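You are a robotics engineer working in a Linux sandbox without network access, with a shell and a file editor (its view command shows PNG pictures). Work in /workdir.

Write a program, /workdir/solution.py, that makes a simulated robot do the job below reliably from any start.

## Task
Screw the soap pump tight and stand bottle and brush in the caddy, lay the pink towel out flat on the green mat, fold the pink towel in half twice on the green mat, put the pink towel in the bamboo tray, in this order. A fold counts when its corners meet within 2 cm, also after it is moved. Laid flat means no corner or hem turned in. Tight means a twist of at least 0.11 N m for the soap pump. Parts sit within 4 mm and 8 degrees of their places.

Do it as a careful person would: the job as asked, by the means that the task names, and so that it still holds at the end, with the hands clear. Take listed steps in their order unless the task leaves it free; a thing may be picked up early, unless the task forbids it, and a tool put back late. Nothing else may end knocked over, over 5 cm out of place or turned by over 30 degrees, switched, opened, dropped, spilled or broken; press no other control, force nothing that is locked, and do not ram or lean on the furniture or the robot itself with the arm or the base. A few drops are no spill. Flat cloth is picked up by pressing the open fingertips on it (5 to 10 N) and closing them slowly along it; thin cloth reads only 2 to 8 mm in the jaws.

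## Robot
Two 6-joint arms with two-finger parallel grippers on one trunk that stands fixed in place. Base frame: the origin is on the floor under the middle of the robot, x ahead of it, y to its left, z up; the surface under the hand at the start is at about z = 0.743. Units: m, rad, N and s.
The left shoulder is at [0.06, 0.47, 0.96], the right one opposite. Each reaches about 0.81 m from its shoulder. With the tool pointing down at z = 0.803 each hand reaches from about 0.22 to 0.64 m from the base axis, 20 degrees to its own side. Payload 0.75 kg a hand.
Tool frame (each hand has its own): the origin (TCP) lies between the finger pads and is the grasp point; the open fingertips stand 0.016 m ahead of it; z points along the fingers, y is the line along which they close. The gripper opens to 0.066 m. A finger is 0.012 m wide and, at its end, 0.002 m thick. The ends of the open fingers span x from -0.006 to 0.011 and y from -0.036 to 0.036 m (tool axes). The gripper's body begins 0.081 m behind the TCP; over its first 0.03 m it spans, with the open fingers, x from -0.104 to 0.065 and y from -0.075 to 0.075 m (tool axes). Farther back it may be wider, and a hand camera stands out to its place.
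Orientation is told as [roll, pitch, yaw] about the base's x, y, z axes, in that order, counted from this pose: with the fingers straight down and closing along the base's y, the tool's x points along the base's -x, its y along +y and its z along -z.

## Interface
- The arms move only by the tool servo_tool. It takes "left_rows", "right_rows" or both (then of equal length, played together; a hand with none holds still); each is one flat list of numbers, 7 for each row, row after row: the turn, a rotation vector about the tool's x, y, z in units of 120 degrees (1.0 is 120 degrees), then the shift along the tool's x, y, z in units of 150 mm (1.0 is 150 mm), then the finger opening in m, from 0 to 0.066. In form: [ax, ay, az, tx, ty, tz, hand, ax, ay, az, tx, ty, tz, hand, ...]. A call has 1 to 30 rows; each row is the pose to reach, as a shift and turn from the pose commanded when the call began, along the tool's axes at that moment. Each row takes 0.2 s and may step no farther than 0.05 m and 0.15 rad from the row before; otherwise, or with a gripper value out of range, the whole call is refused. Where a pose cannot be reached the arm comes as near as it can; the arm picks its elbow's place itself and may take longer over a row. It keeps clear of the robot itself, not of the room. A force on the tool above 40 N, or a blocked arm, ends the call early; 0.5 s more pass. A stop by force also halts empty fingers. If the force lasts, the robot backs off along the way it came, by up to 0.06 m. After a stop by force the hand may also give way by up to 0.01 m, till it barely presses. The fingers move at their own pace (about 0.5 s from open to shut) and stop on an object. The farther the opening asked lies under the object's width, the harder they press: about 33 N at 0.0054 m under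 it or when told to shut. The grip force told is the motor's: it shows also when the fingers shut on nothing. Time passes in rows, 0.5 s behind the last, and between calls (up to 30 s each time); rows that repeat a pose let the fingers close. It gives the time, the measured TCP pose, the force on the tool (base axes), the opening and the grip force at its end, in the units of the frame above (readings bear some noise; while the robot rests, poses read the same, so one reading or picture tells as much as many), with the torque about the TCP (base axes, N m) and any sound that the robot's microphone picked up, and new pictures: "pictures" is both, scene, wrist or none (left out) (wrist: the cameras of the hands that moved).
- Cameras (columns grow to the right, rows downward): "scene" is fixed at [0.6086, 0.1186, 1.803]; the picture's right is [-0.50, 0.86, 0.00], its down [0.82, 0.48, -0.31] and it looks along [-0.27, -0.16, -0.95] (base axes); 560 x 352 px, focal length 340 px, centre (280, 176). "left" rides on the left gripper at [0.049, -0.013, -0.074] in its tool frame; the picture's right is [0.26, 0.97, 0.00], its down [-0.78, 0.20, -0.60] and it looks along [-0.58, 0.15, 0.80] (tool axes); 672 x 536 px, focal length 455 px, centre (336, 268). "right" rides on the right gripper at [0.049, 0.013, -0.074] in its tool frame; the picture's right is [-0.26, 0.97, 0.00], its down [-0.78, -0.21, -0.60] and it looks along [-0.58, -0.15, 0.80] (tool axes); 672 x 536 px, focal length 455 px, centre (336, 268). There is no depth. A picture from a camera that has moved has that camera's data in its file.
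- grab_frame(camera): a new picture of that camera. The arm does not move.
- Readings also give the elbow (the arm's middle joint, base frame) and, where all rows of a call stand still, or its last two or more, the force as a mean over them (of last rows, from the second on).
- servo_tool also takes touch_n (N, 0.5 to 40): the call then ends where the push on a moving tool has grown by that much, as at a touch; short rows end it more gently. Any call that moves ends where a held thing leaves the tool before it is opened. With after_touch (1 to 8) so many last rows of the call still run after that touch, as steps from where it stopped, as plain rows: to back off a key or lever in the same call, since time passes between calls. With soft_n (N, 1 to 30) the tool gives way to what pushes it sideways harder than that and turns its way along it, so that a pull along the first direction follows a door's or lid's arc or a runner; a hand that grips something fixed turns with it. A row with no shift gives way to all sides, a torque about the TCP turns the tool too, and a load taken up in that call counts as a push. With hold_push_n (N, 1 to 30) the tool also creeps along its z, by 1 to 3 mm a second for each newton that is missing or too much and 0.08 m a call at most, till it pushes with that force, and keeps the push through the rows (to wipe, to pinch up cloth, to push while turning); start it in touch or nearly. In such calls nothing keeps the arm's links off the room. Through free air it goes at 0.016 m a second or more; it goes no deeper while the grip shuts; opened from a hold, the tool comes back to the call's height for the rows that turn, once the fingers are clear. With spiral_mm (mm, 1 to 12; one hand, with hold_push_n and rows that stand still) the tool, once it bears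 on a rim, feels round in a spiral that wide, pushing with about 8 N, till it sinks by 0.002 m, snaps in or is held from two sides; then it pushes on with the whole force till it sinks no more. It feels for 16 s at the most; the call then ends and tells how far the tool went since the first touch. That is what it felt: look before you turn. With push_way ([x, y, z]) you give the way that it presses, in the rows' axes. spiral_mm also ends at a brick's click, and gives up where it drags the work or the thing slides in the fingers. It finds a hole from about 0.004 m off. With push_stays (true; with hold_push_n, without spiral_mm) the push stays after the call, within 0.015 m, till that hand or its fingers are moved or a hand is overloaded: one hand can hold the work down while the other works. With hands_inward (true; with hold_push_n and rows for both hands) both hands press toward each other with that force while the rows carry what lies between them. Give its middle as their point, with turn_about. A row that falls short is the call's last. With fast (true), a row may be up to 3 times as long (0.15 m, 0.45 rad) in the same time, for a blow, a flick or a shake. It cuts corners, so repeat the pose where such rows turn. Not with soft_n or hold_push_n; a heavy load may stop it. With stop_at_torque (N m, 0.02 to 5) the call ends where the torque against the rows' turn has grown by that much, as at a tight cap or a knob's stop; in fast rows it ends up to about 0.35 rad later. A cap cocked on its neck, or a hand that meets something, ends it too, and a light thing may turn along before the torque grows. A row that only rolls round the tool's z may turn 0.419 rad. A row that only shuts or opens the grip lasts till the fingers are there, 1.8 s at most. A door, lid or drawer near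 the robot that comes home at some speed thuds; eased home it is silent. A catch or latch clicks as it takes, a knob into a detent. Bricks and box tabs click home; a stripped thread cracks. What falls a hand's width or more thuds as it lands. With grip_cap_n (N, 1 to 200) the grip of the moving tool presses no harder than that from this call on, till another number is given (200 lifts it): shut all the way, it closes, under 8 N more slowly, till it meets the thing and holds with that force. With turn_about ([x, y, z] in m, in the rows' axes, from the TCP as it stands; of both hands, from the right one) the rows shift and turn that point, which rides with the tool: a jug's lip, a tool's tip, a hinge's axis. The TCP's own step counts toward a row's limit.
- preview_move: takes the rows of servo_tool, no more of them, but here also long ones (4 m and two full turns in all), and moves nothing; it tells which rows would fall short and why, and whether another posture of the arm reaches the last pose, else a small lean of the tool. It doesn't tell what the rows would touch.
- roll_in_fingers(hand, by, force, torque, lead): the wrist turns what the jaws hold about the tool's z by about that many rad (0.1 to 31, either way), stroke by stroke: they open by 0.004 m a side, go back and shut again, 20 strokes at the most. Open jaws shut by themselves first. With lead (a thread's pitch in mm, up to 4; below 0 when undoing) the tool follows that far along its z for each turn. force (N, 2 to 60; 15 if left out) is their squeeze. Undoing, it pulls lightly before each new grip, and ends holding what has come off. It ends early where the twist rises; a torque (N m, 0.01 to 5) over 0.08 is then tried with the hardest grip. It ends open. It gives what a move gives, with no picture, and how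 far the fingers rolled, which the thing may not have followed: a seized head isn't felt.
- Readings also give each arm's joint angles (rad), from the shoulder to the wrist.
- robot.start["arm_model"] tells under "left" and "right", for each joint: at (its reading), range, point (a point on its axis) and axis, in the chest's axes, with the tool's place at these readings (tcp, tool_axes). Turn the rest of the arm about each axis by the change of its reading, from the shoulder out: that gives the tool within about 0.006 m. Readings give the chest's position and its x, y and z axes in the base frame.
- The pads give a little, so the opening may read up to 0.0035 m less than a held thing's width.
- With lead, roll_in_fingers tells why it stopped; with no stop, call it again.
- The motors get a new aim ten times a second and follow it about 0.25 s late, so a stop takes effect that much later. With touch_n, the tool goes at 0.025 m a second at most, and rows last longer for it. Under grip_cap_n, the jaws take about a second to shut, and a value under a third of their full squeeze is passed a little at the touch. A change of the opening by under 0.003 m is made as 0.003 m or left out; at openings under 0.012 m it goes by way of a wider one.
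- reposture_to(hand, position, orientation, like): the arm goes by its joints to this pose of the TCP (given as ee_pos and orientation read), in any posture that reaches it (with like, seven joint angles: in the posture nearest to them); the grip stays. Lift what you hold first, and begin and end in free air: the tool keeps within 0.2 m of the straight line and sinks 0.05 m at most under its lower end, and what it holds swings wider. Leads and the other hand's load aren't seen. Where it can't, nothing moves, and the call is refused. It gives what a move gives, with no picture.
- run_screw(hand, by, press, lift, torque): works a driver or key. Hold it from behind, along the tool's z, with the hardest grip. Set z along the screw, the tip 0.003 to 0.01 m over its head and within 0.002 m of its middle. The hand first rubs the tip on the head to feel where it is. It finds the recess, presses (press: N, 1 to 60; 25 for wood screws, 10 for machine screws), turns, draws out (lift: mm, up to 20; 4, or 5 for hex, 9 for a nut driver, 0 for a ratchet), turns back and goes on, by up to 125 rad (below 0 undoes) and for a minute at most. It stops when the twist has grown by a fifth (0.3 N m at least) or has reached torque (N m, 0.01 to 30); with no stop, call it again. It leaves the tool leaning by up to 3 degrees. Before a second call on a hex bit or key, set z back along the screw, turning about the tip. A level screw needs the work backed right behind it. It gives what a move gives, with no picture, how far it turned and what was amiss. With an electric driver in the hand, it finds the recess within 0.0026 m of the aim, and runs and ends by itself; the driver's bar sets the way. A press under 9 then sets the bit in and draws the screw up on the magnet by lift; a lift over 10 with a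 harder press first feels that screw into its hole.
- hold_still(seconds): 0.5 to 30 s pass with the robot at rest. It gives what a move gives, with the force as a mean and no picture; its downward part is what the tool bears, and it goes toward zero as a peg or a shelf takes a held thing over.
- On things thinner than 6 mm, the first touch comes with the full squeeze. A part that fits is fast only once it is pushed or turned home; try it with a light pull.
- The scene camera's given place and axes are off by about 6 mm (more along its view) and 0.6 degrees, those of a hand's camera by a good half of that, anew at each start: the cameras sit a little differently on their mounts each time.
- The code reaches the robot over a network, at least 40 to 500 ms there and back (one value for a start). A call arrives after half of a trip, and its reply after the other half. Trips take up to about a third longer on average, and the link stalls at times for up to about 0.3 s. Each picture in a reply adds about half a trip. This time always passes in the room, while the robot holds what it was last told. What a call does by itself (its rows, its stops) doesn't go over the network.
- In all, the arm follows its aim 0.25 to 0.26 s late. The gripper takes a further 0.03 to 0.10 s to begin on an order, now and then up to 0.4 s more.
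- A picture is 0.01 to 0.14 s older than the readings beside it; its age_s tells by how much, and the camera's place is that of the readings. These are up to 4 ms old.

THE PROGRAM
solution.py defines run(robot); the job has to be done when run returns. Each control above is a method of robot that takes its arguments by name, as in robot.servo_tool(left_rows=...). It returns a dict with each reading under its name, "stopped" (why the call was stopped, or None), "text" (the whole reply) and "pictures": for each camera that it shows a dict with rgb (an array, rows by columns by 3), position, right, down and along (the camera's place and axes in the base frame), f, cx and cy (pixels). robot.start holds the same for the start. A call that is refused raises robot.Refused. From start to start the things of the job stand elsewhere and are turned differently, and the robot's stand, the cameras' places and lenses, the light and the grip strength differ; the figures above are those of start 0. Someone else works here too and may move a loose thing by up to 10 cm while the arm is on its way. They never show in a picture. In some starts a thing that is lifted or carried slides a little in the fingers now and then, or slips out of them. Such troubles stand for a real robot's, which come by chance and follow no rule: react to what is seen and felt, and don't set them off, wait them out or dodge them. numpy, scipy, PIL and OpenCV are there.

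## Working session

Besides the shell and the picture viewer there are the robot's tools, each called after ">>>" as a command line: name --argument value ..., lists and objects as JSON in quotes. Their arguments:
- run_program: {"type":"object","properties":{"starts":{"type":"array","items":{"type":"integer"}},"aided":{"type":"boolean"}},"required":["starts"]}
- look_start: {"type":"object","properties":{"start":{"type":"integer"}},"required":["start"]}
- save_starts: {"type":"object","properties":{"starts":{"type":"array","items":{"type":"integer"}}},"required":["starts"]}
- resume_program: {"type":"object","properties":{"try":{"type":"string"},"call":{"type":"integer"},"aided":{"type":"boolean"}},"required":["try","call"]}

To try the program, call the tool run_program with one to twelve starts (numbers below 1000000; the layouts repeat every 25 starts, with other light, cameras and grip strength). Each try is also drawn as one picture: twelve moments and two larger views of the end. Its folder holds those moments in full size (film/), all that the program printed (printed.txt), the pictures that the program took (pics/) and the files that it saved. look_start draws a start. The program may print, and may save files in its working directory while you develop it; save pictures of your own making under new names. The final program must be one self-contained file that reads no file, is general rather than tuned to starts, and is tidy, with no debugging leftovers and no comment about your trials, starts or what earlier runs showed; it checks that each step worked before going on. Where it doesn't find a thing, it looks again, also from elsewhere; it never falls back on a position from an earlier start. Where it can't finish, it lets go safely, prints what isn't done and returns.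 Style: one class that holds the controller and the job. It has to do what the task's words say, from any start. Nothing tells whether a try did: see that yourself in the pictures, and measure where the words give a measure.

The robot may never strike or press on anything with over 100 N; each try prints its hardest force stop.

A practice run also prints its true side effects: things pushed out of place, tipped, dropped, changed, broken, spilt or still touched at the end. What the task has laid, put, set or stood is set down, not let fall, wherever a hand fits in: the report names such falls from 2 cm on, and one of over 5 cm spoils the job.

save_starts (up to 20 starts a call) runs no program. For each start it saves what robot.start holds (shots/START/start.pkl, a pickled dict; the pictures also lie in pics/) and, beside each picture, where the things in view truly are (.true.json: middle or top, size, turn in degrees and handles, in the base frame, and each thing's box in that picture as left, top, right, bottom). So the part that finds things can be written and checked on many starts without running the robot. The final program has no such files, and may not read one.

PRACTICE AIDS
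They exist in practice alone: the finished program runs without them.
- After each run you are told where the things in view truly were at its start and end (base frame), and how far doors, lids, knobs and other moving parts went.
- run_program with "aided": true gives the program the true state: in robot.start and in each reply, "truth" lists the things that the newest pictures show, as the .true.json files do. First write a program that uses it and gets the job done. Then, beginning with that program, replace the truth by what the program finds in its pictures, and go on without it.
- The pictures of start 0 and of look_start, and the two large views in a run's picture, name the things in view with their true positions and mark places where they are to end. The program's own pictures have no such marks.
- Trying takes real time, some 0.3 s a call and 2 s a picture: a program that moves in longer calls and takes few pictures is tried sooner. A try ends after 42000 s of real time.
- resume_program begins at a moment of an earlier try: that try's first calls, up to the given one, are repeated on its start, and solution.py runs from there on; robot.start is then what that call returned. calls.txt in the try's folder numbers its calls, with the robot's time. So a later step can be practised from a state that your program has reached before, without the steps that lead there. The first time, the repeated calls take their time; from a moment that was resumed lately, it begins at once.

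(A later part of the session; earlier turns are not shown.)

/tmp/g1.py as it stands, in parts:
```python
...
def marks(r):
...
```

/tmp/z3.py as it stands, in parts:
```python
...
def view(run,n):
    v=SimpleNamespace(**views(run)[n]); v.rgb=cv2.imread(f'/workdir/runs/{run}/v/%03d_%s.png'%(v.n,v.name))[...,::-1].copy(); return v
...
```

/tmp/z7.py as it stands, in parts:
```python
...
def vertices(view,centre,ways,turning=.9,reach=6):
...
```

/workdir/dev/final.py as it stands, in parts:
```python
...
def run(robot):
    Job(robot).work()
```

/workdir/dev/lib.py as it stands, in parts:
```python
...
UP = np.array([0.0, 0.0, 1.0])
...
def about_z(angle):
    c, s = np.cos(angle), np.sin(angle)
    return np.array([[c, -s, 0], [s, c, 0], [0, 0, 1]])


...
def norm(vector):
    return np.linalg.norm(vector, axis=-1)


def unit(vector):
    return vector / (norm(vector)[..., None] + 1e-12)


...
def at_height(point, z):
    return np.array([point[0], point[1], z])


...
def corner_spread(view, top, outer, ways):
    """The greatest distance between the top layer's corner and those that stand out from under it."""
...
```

```bash
cd /workdir/dev && cat > /tmp/z12.py <<'E'
import sys; sys.path.insert(0,'/tmp')
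from z7 import *
for k,d in sorted(enumerate(rows),key=lambda x:x[1]['E']):
    C=d['C']['moved']; outer=np.array(d['V'][4])/1000; top=np.array(d['V'][3])/1000; F=about_z(d['V'][2]); s=''
    for j,n in enumerate(d['V'][0][:3]):
        v=view(d['run'],n)
        if j==0: ways=np.array([F[:,0],-F[:,1]]); c=outer
        else:
            c=at_height(outer,.754); ways=np.array([np.cross(unit(at_height(c-v.position,0)),UP),-UP])
        P,N,Bn,m=vertices(v,c,ways,.8)
        keep=(np.abs(P).max(1)<.045)&(N@([.7,.7] if j==0 else [.95,.3])>.5); P=P[keep]
        if j==0:
            P=np.r_[P,[ways@(top-c)]]; t=1000*norm(P[:,None]-P).max(); s+='top %4.1f '%t
        elif len(P):
            s+='| u%3.0f v%3.0f low %3.0f,%3.0f '%(*1000*np.ptp(P,axis=0),*1000*P[np.argmax(P[:,1])])
    e=(C[:,:2]@F[:2,:2])*[1,-1]*1000
    if t<18.5: print('%2d E %3.0f '%(k,d['E']),s,'L1-L2',np.int32(e[0]-e[1]),'z',np.int32(C[:,2]*1000-746))
E
python3 /tmp/z12.py
```

```text
47 E   6  top  1.2 | u  2 v 13 low -11,  1  L1-L2 [ 1 -2] z [ 8 14 22 29]
32 E   7  top  9.8 | u  4 v 16 low  -6,-20 | u  6 v 16 low -10, -6  L1-L2 [ 1 -7] z [10 20 26 45]
19 E   8  top  2.5 | u  7 v 19 low  -8,  6 | u  5 v 12 low  -8,  3  L1-L2 [-4  2] z [ 3 14 19 27]
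21 E   8  top  1.1 | u  8 v 31 low  -9,  9 | u  8 v 39 low -10,  4  L1-L2 [-6 -1] z [ 4 14 21 31]
13 E   9  top  6.1 | u  3 v 24 low  -4, -3 | u  0 v  0 low  -2, -3  L1-L2 [0 3] z [ 6 22 30 33]
40 E   9  top 10.4 | u 10 v 32 low  -2, -5 | u  2 v 24 low  -2, -6  L1-L2 [0 0] z [14 23 29 42]
20 E   9  top  4.2 | u  7 v 26 low  -7,  2 | u  3 v 12 low  -2, -0  L1-L2 [ 2 -1] z [ 3 11 17 30]
 9 E  10  top 11.5 | u  3 v 17 low  -1, -3 | u  1 v 42 low  -1, -1  L1-L2 [6 1] z [10 15 25 30]
43 E  10  top 11.8 | u  3 v 13 low  -6, -1 | u  4 v 41 low  -4, -3  L1-L2 [ 2 -5] z [ 8 12 17 29]
27 E  10  top  7.5 | u  8 v 18 low -14,  3 | u 13 v 42 low -11, -2  L1-L2 [-4  4] z [ 3 14 22 26]
49 E  10  top  6.9 | u  4 v 18 low -11, -5 | u  3 v 34 low  -8, -6  L1-L2 [-2 -3] z [ 9 19 28 36]
18 E  10  top  1.2 | u  8 v 16 low -10, -2 | u  7 v 11 low  -8, -4  L1-L2 [-1  4] z [10 13 19 25]
24 E  10  top  2.9 | u  6 v  9 low  -7,  1 | u  8 v 29 low  -3, -1  L1-L2 [-2 -8] z [ 3 15 22 34]
41 E  10  top 10.9 | u  8 v 16 low -11,  1 | u  6 v 42 low  -8, -1  L1-L2 [ 0 -6] z [ 3 14 20 30]
25 E  11  top  9.5 | u  1 v 20 low  -4, -5 | u  2 v 35 low  -1, -7  L1-L2 [ 4 -2] z [ 9 19 31 40]
 5 E  12  top  7.9 | u  3 v 26 low  -3, -8 | u  3 v 30 low  -1, -8  L1-L2 [-2  7] z [14 24 36 40]
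39 E  12  top 16.5 | u 31 v 24 low -34,  3 | u  1 v 24 low   2,-11  L1-L2 [ 2 -8] z [11 17 24 28]
34 E  13  top  6.1 | u  0 v  0 low  -0, -6 | u  3 v 41 low   1, -2  L1-L2 [ 1 -9] z [ 3 13 19 23]
22 E  13  top 10.9 | u  8 v 24 low   3, -3 | u  4 v 25 low   1, -2  L1-L2 [3 7] z [12 20 32 35]
16 E  14  top  6.1 | u  4 v 13 low  -4, -3 | u  2 v 38 low  -1, -5  L1-L2 [0 7] z [ 6 20 20 32]
50 E  14  top 16.1 | u  4 v 22 low -13, -4 | u 10 v 36 low  -6, -7  L1-L2 [ 3 -8] z [ 6 16 27 31]
12 E  14  top 14.9 | u  1 v  5 low  -8, -3 | u  1 v  9 low  -4, -4  L1-L2 [7 0] z [ 6 12 19 20]
36 E  15  top 16.6 | u  4 v 10 low  -8,  3 | u 12 v  8 low -16,  3  L1-L2 [-4 -3] z [ 3  8 11 22]
28 E  15  top 11.9 | u  6 v 24 low  -4,  0 | u  1 v 44 low   0,  0  L1-L2 [11 -6] z [ 3  8 21 33]
14 E  15  top 17.6 | u  4 v 22 low  -4, -3 | u  8 v 27 low  -5, -4  L1-L2 [-5  5] z [14 20 31 49]
44 E  16  top 17.1 | u 12 v 18 low -14,  6 | u 13 v 10 low -15,  1  L1-L2 [ 0 -1] z [ 8 14 18 28]
 1 E  16  top 17.2 | u 11 v 38 low -19, 14 | u 16 v 14 low -21,  5  L1-L2 [-5  8] z [ 3  8 13 26]
 2 E  17  top 14.3 | u 11 v 18 low -19,  7 | u 14 v 12 low -18,  0  L1-L2 [-1  5] z [ 3 11 14 22]
17 E  17  top 14.5 | u 11 v 11 low -16,  1 | u 12 v  6 low -12, -3  L1-L2 [ 0 -9] z [ 3  5 11 21]
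 4 E  18  top 17.7 | u  7 v 18 low -13, -2 | u  8 v 12 low -11, -9  L1-L2 [  5 -10] z [ 9 12 24 30]
35 E  19  top  5.0 | u  3 v 25 low  -4, -9 | u  1 v  1 low  -4,-11  L1-L2 [ -5 -14] z [ 9 19 28 39]
46 E  19  top 10.5 | u  0 v 15 low  -3, -4 | u  3 v  6 low  -6, -4  L1-L2 [  3 -19] z [11 18 25 32]
15 E  20  top 13.9 | u  0 v 11 low  -6,-11 | u  6 v 15 low  -8, -6  L1-L2 [ 1 -6] z [ 3 16 23 19]
37 E  22  top  7.7 | u  5 v 10 low  -5,  0 | u  4 v 36 low  -4, -2  L1-L2 [  0 -14] z [ 3  4 16 22]
33 E  24  top 17.6 | u  8 v  8 low -11,-10 | u  6 v 22 low  -5,-14  L1-L2 [ 3 -6] z [11 16 22 22]
10 E 151  top 14.3 | u  0 v  0 low   1, -9 | u  1 v  9 low   5, -8  L1-L2 [-116  -94] z [ 2 12 16 28]
11 E 198  top  3.6 | u  0 v  0 low  -3,  0 | u  0 v  0 low  -5, -0  L1-L2 [-188   23] z [ 4  6 10  8]
31 E 348  top  3.3 | u 10 v 20 low -16, -1 | u  5 v 31 low  -9, -3  L1-L2 [-5 -1] z [  23   31    0 -100]
```

```bash
cd /workdir/dev && cat > /tmp/z13.py <<'E'
import sys; sys.path.insert(0,'/tmp')
from z7 import *
from g1 import marks,glob,ast
np.set_printoptions(precision=1,suppress=True,linewidth=200)
F1=[];F2=[];out=[]
for r in sorted(glob.glob('/workdir/runs/038_*')):
    M=marks(r); run=r.split('/')[-1]
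    for i,m in enumerate(M):
        if m[0]=='FLAT': laid=int(m[2].split()[1])
        if m[0]=='FOLD1': F1.append([laid]+np.ravel(ast.literal_eval(m[2])).tolist())
        if m[0]=='FOLD2' and M[i-2][0]=='gap':
            E=float(m[2].split()[0]); C=np.array(ast.literal_eval(m[2][m[2].index('['):])); F2.append(C[:,:2])
            g=M[i-2][2].split(' ',2); top,outer,base,seen,known,gap=ast.literal_eval(g[2]); top,outer=np.array(top)/1000,np.array(outer)/1000
            v=view(run,int(g[1])); ways=np.array([[0,-1.,0],[-1.,0,0]])
            old=1000*corner_spread(v,top,outer,ways)
            P,N,Bn,mk=vertices(v,outer,ways[::-1],.8); P=P[(np.abs(P).max(1)<.045)&(N@[.7,.7]>.5)]; P=np.r_[P,[ways[::-1]@(top-outer)]]
            out.append((E,run[-3:],int(g[1]),gap,old,1000*norm(P[:,None]-P).max(),C[:,:2].tolist()))
F1=np.array(F1); F2=np.array(F2)
for l in(-1,1): s=F1[:,0]==l; print('fold1 laid',l,s.sum(),'med',np.median(F1[s,1:],0),'mad',1.48*np.median(np.abs(F1[s,1:]-np.median(F1[s,1:],0)),0))
print('fold2',len(F2),np.median(F2,0).tolist(),(1.48*np.median(np.abs(F2-np.median(F2,0)),0)).round(1).tolist())
for o in sorted(out):
    if o[0]>14 or max(o[3:6])>16: print('%.0f %s %d gap %.0f old %.0f new %.0f'%o[:6],o[6])
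E
python3 /tmp/z13.py; grep -h FOLD1 /workdir/runs/038_*/log.txt | awk '{print $3,$4,$5,$6,$7,$8,$9}' | tr -d '[],' | awk '{if (($1^2+$2^2>200)||($4^2+$5^2>200)) print}' | tr '\n' ';'
```

```text
fold1 laid -1 36 med [ -0.5 -11.   16.   -3.    1.   15. ] mad [5.2 3.  4.4 5.9 4.4 3.7]
fold1 laid 1 41 med [ 3. -9. 15.  3.  0. 14.] mad [5.9 3.  3.  4.4 4.4 4.4]
fold2 67 [[0.0, 0.0], [-1.0, 0.0], [3.0, -7.0], [2.0, 2.0]] [[0.0, 0.0], [5.9, 4.4], [5.9, 7.4], [5.9, 5.9]]
14 900 200 gap 11 old 12 new 11 [[0, 0], [1, -3], [6, -13], [8, -5]]
14 904 291 gap 6 old 13 new 15 [[0, 0], [4, -4], [6, -13], [9, -6]]
14 919 255 gap 13 old 15 new 14 [[0, 0], [1, -2], [6, -13], [3, -1]]
15 903 463 gap 13 old 10 new 8 [[0, 0], [0, -5], [-8, -2], [-9, 7]]
15 904 596 gap 8 old 16 new 16 [[0, 0], [-4, 4], [5, -8], [4, 1]]
15 909 211 gap 15 old 14 new 14 [[0, 0], [-7, 3], [-4, -7], [-4, 8]]
15 760 117 gap 15 old 13 new 16 [[0, 0], [-6, 2], [-3, -13], [0, 0]]
15 904 447 gap 9 old 15 new 13 [[0, 0], [1, -1], [8, -13], [7, -2]]
16 903 246 gap 1 old 11 new 15 [[0, 0], [-1, -2], [4, -15], [2, -5]]
16 904 64 gap 16 old 16 new 16 [[0, 0], [8, -6], [5, -2], [15, -4]]
16 907 162 gap 17 old 17 new 15 [[0, 0], [-7, 4], [0, -10], [3, 3]]
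16 919 391 gap 17 old 17 new 17 [[0, 0], [-2, 2], [7, -7], [13, -3]]
16 805 201 gap 16 old 15 new 14 [[0, 0], [-6, 3], [-4, -13], [-8, 2]]
16 900 547 gap 17 old 18 new 13 [[0, 0], [9, -8], [4, -5], [15, -6]]
16 903 69 gap 6 old 8 new 6 [[0, 0], [-9, 5], [-11, 4], [-12, 11]]
16 908 566 gap 15 old 16 new 14 [[0, 0], [-4, -3], [0, -15], [-4, 1]]
18 908 86 gap 14 old 19 new 20 [[0, 0], [-3, 4], [11, -7], [4, 5]]
18 901 300 gap 14 old 14 new 14 [[0, 0], [-16, 6], [-12, -12], [-15, 2]]
19 906 180 gap 9 old 9 new 7 [[0, 0], [-11, 5], [-15, 1], [-15, 11]]
19 903 572 gap 9 old 8 new 18 [[0, 0], [6, 1], [18, -5], [8, 2]]
19 904 385 gap 23 old 21 new 20 [[0, 0], [0, 0], [10, -16], [13, 2]]
19 908 459 gap 6 old 20 new 15 [[0, 0], [2, -3], [14, -13], [6, -3]]
19 805 273 gap 20 old 21 new 22 [[0, 0], [-6, 4], [0, 5], [-4, 19]]
19 904 236 gap 8 old 21 new 20 [[0, 0], [4, -4], [11, -16], [10, -6]]
20 904 521 gap 18 old 20 new 19 [[0, 0], [1, -1], [9, -16], [17, -10]]
20 760 427 gap 14 old 19 new 17 [[0, 0], [0, 3], [11, -14], [0, -1]]
21 904 179 gap 21 old 21 new 20 [[0, 0], [-2, -3], [8, -16], [18, -8]]
21 909 69 gap 9 old 23 new 21 [[0, 0], [-5, 5], [4, -14], [1, -4]]
22 909 370 gap 22 old 23 new 23 [[0, 0], [7, 3], [9, -13], [2, 8]]
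22 908 136 gap 8 old 16 new 13 [[0, 0], [1, -2], [10, -20], [3, -9]]
29 903 402 gap 30 old 30 new 30 [[0, 0], [5, 4], [5, 10], [-4, 29]]
30 805 132 gap 32 old 32 new 31 [[0, 0], [-3, 6], [0, 5], [-5, 30]]
32 760 569 gap 18 old 11 new 11 [[0, 0], [3, -1], [7, -31], [3, -21]]
40 906 77 gap 52 old 50 new 50 [[0, 0], [-8, 7], [0, -3], [-6, 37]]
-7 -13 9 -2 1 6 ;0 -13 12 -11 10 15 ;-5 -20 8 -7 16 6 ;-2 -11 14 -7 -23 33 ;8 -12 14 -1 4 14 ;-10 -19 17 11 -10 15 ;4 -10 19 -8 -20 36 ;3 -10 18 -15 2 -2 ;-7 -13 17 4 -6 13 ;-19 -15 17 2 -5 17 ;8 -12 15 5 1 8 ;-7 -20 17 12 -5 20 ;-10 -12 16 1 -2 16 ;-7 -15 18 6 -2 18 ;-4 -14 21 5 -6 16 ;10 -13 17 5 0 19 ;4 -9 21 -16 11 4 ;9 -7 21 15 4 17 ;-8 -20 14 5 -3 16 ;-7 -16 13 -1 4 6 ;
```

```bash
cd /workdir/dev && cat >> /tmp/z13.py <<'E'
mx=lambda C:np.linalg.norm(C[...,:,None,:]-C[...,None,:,:],axis=-1).max((-1,-2))
for dx in(0,-2,-4):
    print(dx,[(dy,round(float(np.mean(mx(F2+np.array([[0,0],[0,0],[dx,dy],[dx,dy]]))<14)),2),round(float(np.mean(mx(F2+np.array([[0,0],[0,0],[dx,dy],[dx,dy]]))<18)),2)) for dy in(0,1,2,3,4)])
E
sed -i 's/out.append((E,run\[-3:\],int(g\[1\]),gap,old,1000\*norm(P\[:,None\]-P).max(),C\[:,:2\].tolist()))/b=ways[::-1]@(np.array(base)\/1000-outer); Q=np.r_[P,[b]]; out.append((E,run[-3:],int(g[1]),gap,old,1000*norm(P[:,None]-P).max(),"withbase %.0f"%(1000*norm(Q[:,None]-Q).max()),mm(b).tolist(),(-np.minimum(C[0,:2]-C[:,:2].min(0),99)).tolist()))/; s/o\[:6\],o\[6\])/o[:6],*o[6:])/; s/if o\[0\]>14 or max(o\[3:6\])>16/if o[0]>17 or float(o[6].split()[1])>16/' /tmp/z13.py; python3 /tmp/z13.py | tail -n +4
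```

```text
16 919 391 gap 17 old 17 new 17 withbase 17 [-2.8, -6.5] [-2, -7]
16 805 201 gap 16 old 15 new 14 withbase 17 [-1.2, -17.6] [-8, -13]
18 908 86 gap 14 old 19 new 20 withbase 20 [-0.3, -5.8] [-3, -7]
18 901 300 gap 14 old 14 new 14 withbase 20 [2.9, -19.6] [-16, -12]
19 906 180 gap 9 old 9 new 7 withbase 10 [-3.9, 0.8] [-15, 0]
19 903 572 gap 9 old 8 new 18 withbase 21 [2.3, -3.4] [0, -5]
19 904 385 gap 23 old 21 new 20 withbase 20 [-0.5, -12.4] [0, -16]
19 908 459 gap 6 old 20 new 15 withbase 17 [1.2, -9.1] [0, -13]
19 805 273 gap 20 old 21 new 22 withbase 22 [1.0, -0.4] [-6, 0]
19 904 236 gap 8 old 21 new 20 withbase 20 [-3.0, -7.5] [0, -16]
20 904 521 gap 18 old 20 new 19 withbase 19 [-2.5, -8.5] [0, -16]
20 760 427 gap 14 old 19 new 17 withbase 19 [3.5, -14.2] [0, -14]
21 904 179 gap 21 old 21 new 20 withbase 20 [-1.0, -8.9] [-2, -16]
21 909 69 gap 9 old 23 new 21 withbase 21 [-0.5, -17.2] [-5, -14]
22 909 370 gap 22 old 23 new 23 withbase 23 [1.5, -13.5] [0, -13]
22 908 136 gap 8 old 16 new 13 withbase 21 [2.7, -18.1] [0, -20]
29 903 402 gap 30 old 30 new 30 withbase 33 [-3.6, 1.4] [-4, 0]
30 805 132 gap 32 old 32 new 31 withbase 31 [-1.4, -1.3] [-5, 0]
32 760 569 gap 18 old 11 new 11 withbase 28 [4.9, -28.8] [0, -31]
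40 906 77 gap 52 old 50 new 50 withbase 50 [5.1, -6.6] [-8, -3]
0 [(0, 0.49, 0.75), (1, 0.52, 0.76), (2, 0.6, 0.79), (3, 0.6, 0.79), (4, 0.55, 0.79)]
-2 [(0, 0.57, 0.78), (1, 0.61, 0.81), (2, 0.63, 0.82), (3, 0.61, 0.82), (4, 0.61, 0.82)]
-4 [(0, 0.57, 0.81), (1, 0.57, 0.81), (2, 0.61, 0.82), (3, 0.6, 0.81), (4, 0.6, 0.82)]
```

```bash
cd /workdir && awk 'NR>128 && NR<330 {printf "%s:%s%s ", $1,$2,($4=="servo_tool"?"":"("substr($4,1,4)")")}' runs/037_start805/calls.txt; echo; grep -n "def regrip_collar" -B42 -A22 dev/src/m_things.py; grep -n "def recover" -A32 dev/src/m_things.py; grep -n "def notice" -A32 dev/src/*.py | cut -d- -f3-
```

```text
129:157.1 130:158.0 131:158.1(grab) 132:159.0 133:159.7 134:162.9 135:164.2 136:165.0 137:167.4 138:168.1 139:168.9 140:170.9 141:171.6 142:172.4 143:175.9 144:177.3 145:178.1 146:180.4 147:181.2 148:183.2 149:183.9 150:184.7 151:185.4 152:189.0 153:190.4 154:191.1 155:193.5 156:194.4 157:195.1 158:195.9 159:196.8 160:198.7 161:199.5 162:200.2 163:203.8 164:205.2 165:205.9 166:208.4 167:209.2 168:211.3 169:212.1 170:212.8 171:213.7 172:214.5 173:215.5 174:216.2 175:217.0 176:217.8 177:219.3 178:220.9 179:222.2 180:223.8 181:225.2 182:228.1 183:229.6(repo) 184:233.0 185:234.3 186:235.1(repo) 187:235.9 188:235.9(grab) 189:237.5 190:238.2 191:238.3(grab) 192:239.1 193:239.2(grab) 194:240.0 195:241.7 196:241.8(grab) 197:242.6 198:243.4 199:244.1 200:244.9 201:245.7 202:247.8 203:253.4 204:254.8 205:256.1 206:257.5 207:259.6 208:260.5 209:261.3 210:262.2 211:263.0 212:263.7 213:265.0 214:266.3 215:267.1 216:268.4 217:269.8 218:271.1 219:272.7 220:274.2 221:279.7 222:281.9 223:281.9(grab) 224:283.5 225:284.2 226:284.3(grab) 227:285.1 228:285.1(grab) 229:286.0 230:287.3 231:287.4(grab) 232:288.3 233:289.1 234:289.8 235:292.0 236:297.6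 237:298.9 238:300.3 239:301.6 240:303.8 241:304.6 242:307.8 243:309.3 244:310.7 245:312.1 246:313.6 247:315.0 248:320.5 249:323.3 250:324.1(repo) 251:324.9 252:324.9(grab) 253:326.2 254:327.0 255:327.0(grab) 256:328.1 257:328.1(grab) 258:328.9 259:330.5 260:330.6(grab) 261:331.5 262:332.4 263:333.2 264:333.9 265:334.7 266:336.9 267:342.6 268:344.0 269:345.4 270:346.7 271:348.9 272:349.6 273:350.4 274:351.2 275:352.7 276:354.1 277:355.4 278:356.8 279:358.2 280:364.3 281:366.6 282:366.7(grab) 283:369.1 284:369.1(grab) 285:370.4 286:371.3 287:371.4(grab) 288:372.2 289:372.2(grab) 290:373.1 291:374.6 292:374.7(grab) 293:375.5 294:377.6 295:381.5 296:382.8 297:382.9(grab) 298:384.1 299:384.2(grab) 300:385.2 301:386.0 302:387.0 303:387.9 304:388.9 305:389.9 306:390.8 307:391.8 308:392.8 309:393.7 310:394.7 311:394.7(grab) 312:396.4 313:397.7 314:397.8(grab) 315:400.6 316:400.7(grab) 317:402.3 318:402.3(grab) 319:404.0 320:405.3 321:405.3(grab) 322:406.2 323:406.2(grab) 324:407.0 325:408.4 326:408.4(grab) 327:409.3 328:410.0 329:412.2 
335-        raise RuntimeError(f"the {shape.name} does not come to stand")
336-
337-    def hold_bottle(self, shape):
338-        """The right hand grips the bottle from the side. It looks for it, unless the left hand holds it by its pump."""
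339-        pose = self.things[shape.name]
340-        axes = tool_axes(self.outward("right", pose[0]) + 0.35, np.radians(85))
341-        grip = 0.066 * UP - axes @ [PAD_X, 0, 0.004]
342-        self.travel("right", pose[0] + grip - 0.08 * axes[:, 2] + 0.005 * UP, axes, OPEN)
343-        for back in (0.04, 0.0):
344-            if shape is BOTTLE:
345-                pose, quality = fit_outline(self.look("right"), shape, pose, CLOSE_BY * [1, 1, 1.5, 3, 3, 1], reach=0.012)
346-                self.seen(shape, pose, quality, self.things[shape.name])
347-                if quality < 0.35:
348-                    raise RuntimeError("the soap bottle is not where it was")
349-            self.move("right", pose[0] + grip - back * axes[:, 2], step=0.012)
350-        self.settle("right", tries=3)
351-        if abs(self.set_fingers("right", 0.0, 7, grip_cap_n=25) - BOTTLE.width) > 0.005:
352-            raise RuntimeError("the soap bottle could not be held")
353-
354-    def release_bottle(self):
355-        self.set_fingers("right", OPEN)
356-        here, axes = self.goal("right")
357-        self.move("right", here - 0.08 * axes[:, 2], step=0.02)
358-        self.move("right", at_height(self.goal("right")[0], SAFE_Z))
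359-        self.park("right")
360-
361-    def put_on_pump(self):
362-        """Brings the bottle and the pump to the mat, and seats the pump on the bottle's neck."""
363-        self.set_upright(BOTTLE)
364-        if norm((self.things[BOTTLE.name][0] - BOTTLE_SPOT)[:2]) > 0.02:
365-            self.fetch_bottle()
366-        self.set_upright(PUMP)
367-        self.take(PUMP, lambda pose: self.collar_grip(PUMP, pose, COLLAR_GRIP), 0.055, 30, 0.065)
368-        self.hold_bottle(BOTTLE)
369-        yaw = self.outward("left", BOTTLE_SPOT) + 0.5
370-        self.seat(BOTTLE, NECK - 0.0019 * level(yaw) @ self.things[BOTTLE.name][1], tool_axes(yaw), 0.0065, 0.0012)
371-        del self.things[PUMP.name]
372-        self.things[DISPENSER.name] = self.things.pop(BOTTLE.name)
373-
374-    def take_dispenser(self):
375-        self.take(DISPENSER, lambda pose: self.collar_grip(DISPENSER, pose, SCREWED[2] + COLLAR_GRIP), 0.055, 30, 0.06)
376-
377:    def regrip_collar(self, collar, back):
378-        """Opens the left hand, turns it back by an angle, and takes the collar anew with the fingers upright."""
379-        self.set_fingers("left", OPEN)
380-        self.move("left", collar, self.unleaned("left"))
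381-        self.roll("left", -back)
382-        if not self.arm["left"].sure:
383-            self.resync("left")
384-        self.move("left", collar, self.unleaned("left"))
385-        self.settle("left", 0.0012, 0.002, 3)
386-        if abs(self.set_fingers("left", 0.0, 6, grip_cap_n=30) - PUMP.width) > 0.005:
387-            raise RuntimeError("the soap pump could not be gripped")
388-        self.move("left", collar - 0.003 * UP, free=False)
389-
390-    def twist(self):
391-        """The torque with which the pump's collar resists being turned on."""
392-        if not -0.005 < self.width("left") - PUMP.width < 0.002:
393-            raise RuntimeError("the fingers are not on the soap pump's collar")
394-        axes = forward(self.arm["left"].links, self.read_joints("left"))[1]
395-        self.say("twist %.2f" % (-axes[:, 2] @ self.reading["left_ft_torque"]), mm(self.pose("left")[0]), mm(self.width("left")), "room %.2f" % self.roll_room("left")[1], (self.reading["stopped"] or "")[:70]); self.truth_line(PUMP, BOTTLE)
396-        return -axes[:, 2] @ self.reading["left_ft_torque"]
397-
398-    def tighten(self, collar):
399-        """Screws the seated pump tight: in long strokes while it runs freely, then in small steps until it resists.
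221:    def recover(self):
222-        """After a step has failed: sets down what is held, and gets both hands clear."""
223-        if self.cargo:
224-            upright = stands(self.things[self.cargo.name])
225-            self.resync("left")
226-            with suppress(RuntimeError):
227-                self.put_down(standing_spot(self.cargo) if upright else LYING_SPOT + lying_height(self.cargo) * UP)
228-        self.let_go()
229-        if self.goal("right")[0][2] < SAFE_Z:
230-            self.release_bottle()
231-
232-    # ------------------------------------------------------------ fitting one thing into another
233-
234-    def sight(self, base, mouth):
235-        """Measures the held thing and another in one picture. Returns the offset from its foot to a spot of the other."""
236-        shape, view = self.cargo, self.look("left")
237-        self.check_hold()
238-        pose, quality = fit_outline(view, shape, self.things[shape.name], IN_HAND, reach=0.005)
239-        self.seen(shape, pose, quality, self.things[shape.name])
240-        if quality > 0.6:
241-            self.things[shape.name], self.held = pose, in_frame(self.pose("left"), pose)
242-        hidden = self.drawn(view, *(other for other in SHAPES.values() if other not in (base, CADDY)))
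243-        origin, axes = self.things[base.name]
244-        origin = at_height(origin, max(origin[2], ground_height(self.mat, origin) - 0.0007))
245-        pose, quality = fit_outline(view, base, (origin, axes), CLOSE_BY * [1, 1, 0.5, 1, 1, 0.3], hidden)
246-        self.seen(base, pose, quality, self.things[base.name])
247-        if quality > 0.3:
248-            self.things[base.name] = pose
249-        elif base is FILLED:
250-            quality = fit_outline(view, DISPENSER, self.in_hole(DISPENSER, base), CLOSE_BY / 2, self.drawn(view, shape), 0.004)[1] / 2
251-        return placed(self.things[base.name], mouth) - self.foot(), quality
252-
253-    def press_down(self, distance):
dev/src/m_things.py:10:    def notice(self, view, shape, track=False):
        """Notes where a thing rests, if a picture shows it. Tracking, its last pose is tried first."""
        last, pose, quality = self.things.get(shape.name), None, 0
        hidden = self.drawn(view, *[CADDY] * (shape is PUMP))
        if track:
            pose, quality = fit_outline(view, shape, last, CLOSE_BY, hidden)
            pose = at_height(pose[0], last[0][2]), pose[1]
        if quality < (0.4 if track and not stands(last) and shape is not PUMP else 0.75):
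            pose = find(view, shape, self.mat, hidden, self.retrying)
            if pose is not None and shape in (PUMP, DISPENSER) and stands(pose) and view.name != "scene":
                pose = pose[0], facing_nozzle(view, pose[0] + (shape is DISPENSER) * SCREWED)
        if pose is not None:
            self.things[shape.name] = pose
        self.seen(shape, pose, quality)
        return pose is not None

    def middle(self, shape):
        return placed(self.things[shape.name], shape.middle)

    def locate(self, shape):
        """Looks for a thing where it was last, then with the scene camera, then all over the table."""
        def close_look(spot):
            distance = norm((spot - self.arm["left"].links.shoulder)[:2])
            return self.notice(self.watch("left", spot, 0.3, np.clip(2 * distance - 0.45, 0, 0.4)), shape, shape is FILLED)

        if shape.name in self.things and close_look(self.middle(shape)):
            return
        self.park("left")
        if self.notice(self.look("scene"), shape) and close_look(self.middle(shape)):
            return
        for x, y in ((0.3, 0.4), (0.47, 0.4), (0.64, 0.4), (0.64, 0.22), (0.47, 0.22), (0.3, 0.22), (0.3, 0.03), (0.47, 0.03)):
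            if close_look(np.array([x, y, TABLE_Z + 0.03])) and close_look(self.middle(shape)):
                return
```

```bash
cd /workdir && cat > solution.py <<'E'
import numpy as np
def run(robot):
    def show(r): print(r['time_s'],r['left_ee_pos'],r['left_orientation'],'w',r['left_grip_width'],r['left_gripper_force'],'T',r['left_ft_torque'],'F',r['left_contact_force'],r['left_joint angles'][6],'R',r['right_grip_width'],r['stopped'])
    show(robot.start)
    for k in range(9):
        r=robot.servo_tool(left_rows=[0,0,.15/np.radians(120),0,0,0,0],pictures='wrist' if k in(0,5,8) else 'none'); show(r)
    robot.grab_frame(camera='right')
E
```

```text
(no output)
```

>>> resume_program --try "037_start805" --call 170 --aided true

```text
start 805: the program ran to its end; ended at 220 s after 10 calls; force stops 0; side effects: gs bottle is still touched; gs pump is still touched; picture: runs/039_start805/film.png
truly, at the start (base frame, m): stone caddy middle [0.284, 0.33, 0.757], turned -97.0 degrees; soap bottle middle [0.413, 0.376, 0.794], turned -164.0 degrees; nail brush middle [0.353, 0.48, 0.773], turned -92.0 degrees; soap pump middle [0.51, 0.29, 0.753], turned 64.0 degrees; pink towel middle [0.632, -0.25, 0.767], its own corners [[0.628, -0.329, 0.743], [0.698, -0.251, 0.743], [0.63, -0.104, 0.744], [0.694, -0.275, 0.799]], 20% lying open; green mat top [0.38, -0.005, 0.743], turned -90.0 degrees; towel tray top [0.37, -0.395, 0.746], turned -90.0 degrees; bamboo tray middle [0.37, -0.395, 0.751], turned -90.0 degrees
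truly, at the end (base frame, m): stone caddy middle [0.284, 0.33, 0.757], turned -97.0 degrees; soap bottle middle [0.319, 0.02, 0.8], turned 143.0 degrees; nail brush middle [0.353, 0.48, 0.773], turned -92.0 degrees; soap pump middle [0.322, 0.007, 0.861], turned 37.0 degrees; pink towel middle [0.632, -0.25, 0.767], its own corners [[0.628, -0.329, 0.743], [0.698, -0.251, 0.743], [0.63, -0.104, 0.744], [0.694, -0.275, 0.799]], 20% lying open; green mat top [0.38, -0.005, 0.743], turned -90.0 degrees; towel tray top [0.37, -0.395, 0.746], turned -90.0 degrees; bamboo tray middle [0.37, -0.395, 0.751], turned -90.0 degrees
212.8 [0.3109, 0.0184, 0.8617] [0.019, -0.077, -0.426] w 0.0307 21.4 T [0.3, 0.17, 0.22] F [2.1, -6.6, 8.9] 0.688 R 0.0469 None
213.7 [0.3106, 0.0186, 0.8612] [0.031, -0.071, -0.576] w 0.0307 21.4 T [0.22, 0.09, 0.22] F [2.9, -6.7, 10.0] 0.538 R 0.0469 None
214.5 [0.3099, 0.0191, 0.8599] [0.041, -0.064, -0.728] w 0.031 21.4 T [0.21, 0.19, 0.07] F [1.5, -4.0, 8.0] 0.387 R 0.0469 None
215.3 [0.3099, 0.019, 0.8597] [0.052, -0.059, -0.868] w 0.031 20.7 T [-0.22, 0.04, 0.32] F [0.7, -0.9, 8.2] 0.248 R 0.0459 None
216.0 [0.311, 0.0201, 0.8595] [0.061, -0.047, -1.028] w 0.0304 20.6 T [-0.07, -0.03, 0.2] F [1.2, -1.8, 9.3] 0.086 R 0.0459 None
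216.8 [0.3109, 0.0209, 0.8588] [0.066, -0.037, -1.173] w 0.03 21.4 T [0.22, 0.0, 0.28] F [1.8, -3.7, 9.1] -0.061 R 0.0455 None
217.6 [0.3113, 0.0217, 0.8582] [0.071, -0.025, -1.319] w 0.029 21.4 T [0.0, -0.05, 0.27] F [1.2, -0.7, 7.2] -0.209 R 0.0455 None
218.4 [0.3125, 0.0241, 0.8578] [0.075, -0.005, -1.473] w 0.0271 21.3 T [-0.16, -0.03, 0.18] F [-3.4, 8.9, 5.9] -0.363 R 0.0455 None
219.2 [0.3144, 0.0251, 0.8576] [0.079, 0.009, -1.621] w 0.0228 19.1 T [0.08, 0.03, -0.04] F [0.2, 5.1, 7.8] -0.515 R 0.0455 None
220.3 [0.3142, 0.0252, 0.8575] [0.075, 0.016, -1.703] w 0.0 16.2 T [0.05, 0.15, 0.03] F [3.0, -5.6, 1.6] -0.597 R 0.0442 stopped in row 1 (left hand): the held thing left the tool; the commanded pose is now the measured one
```

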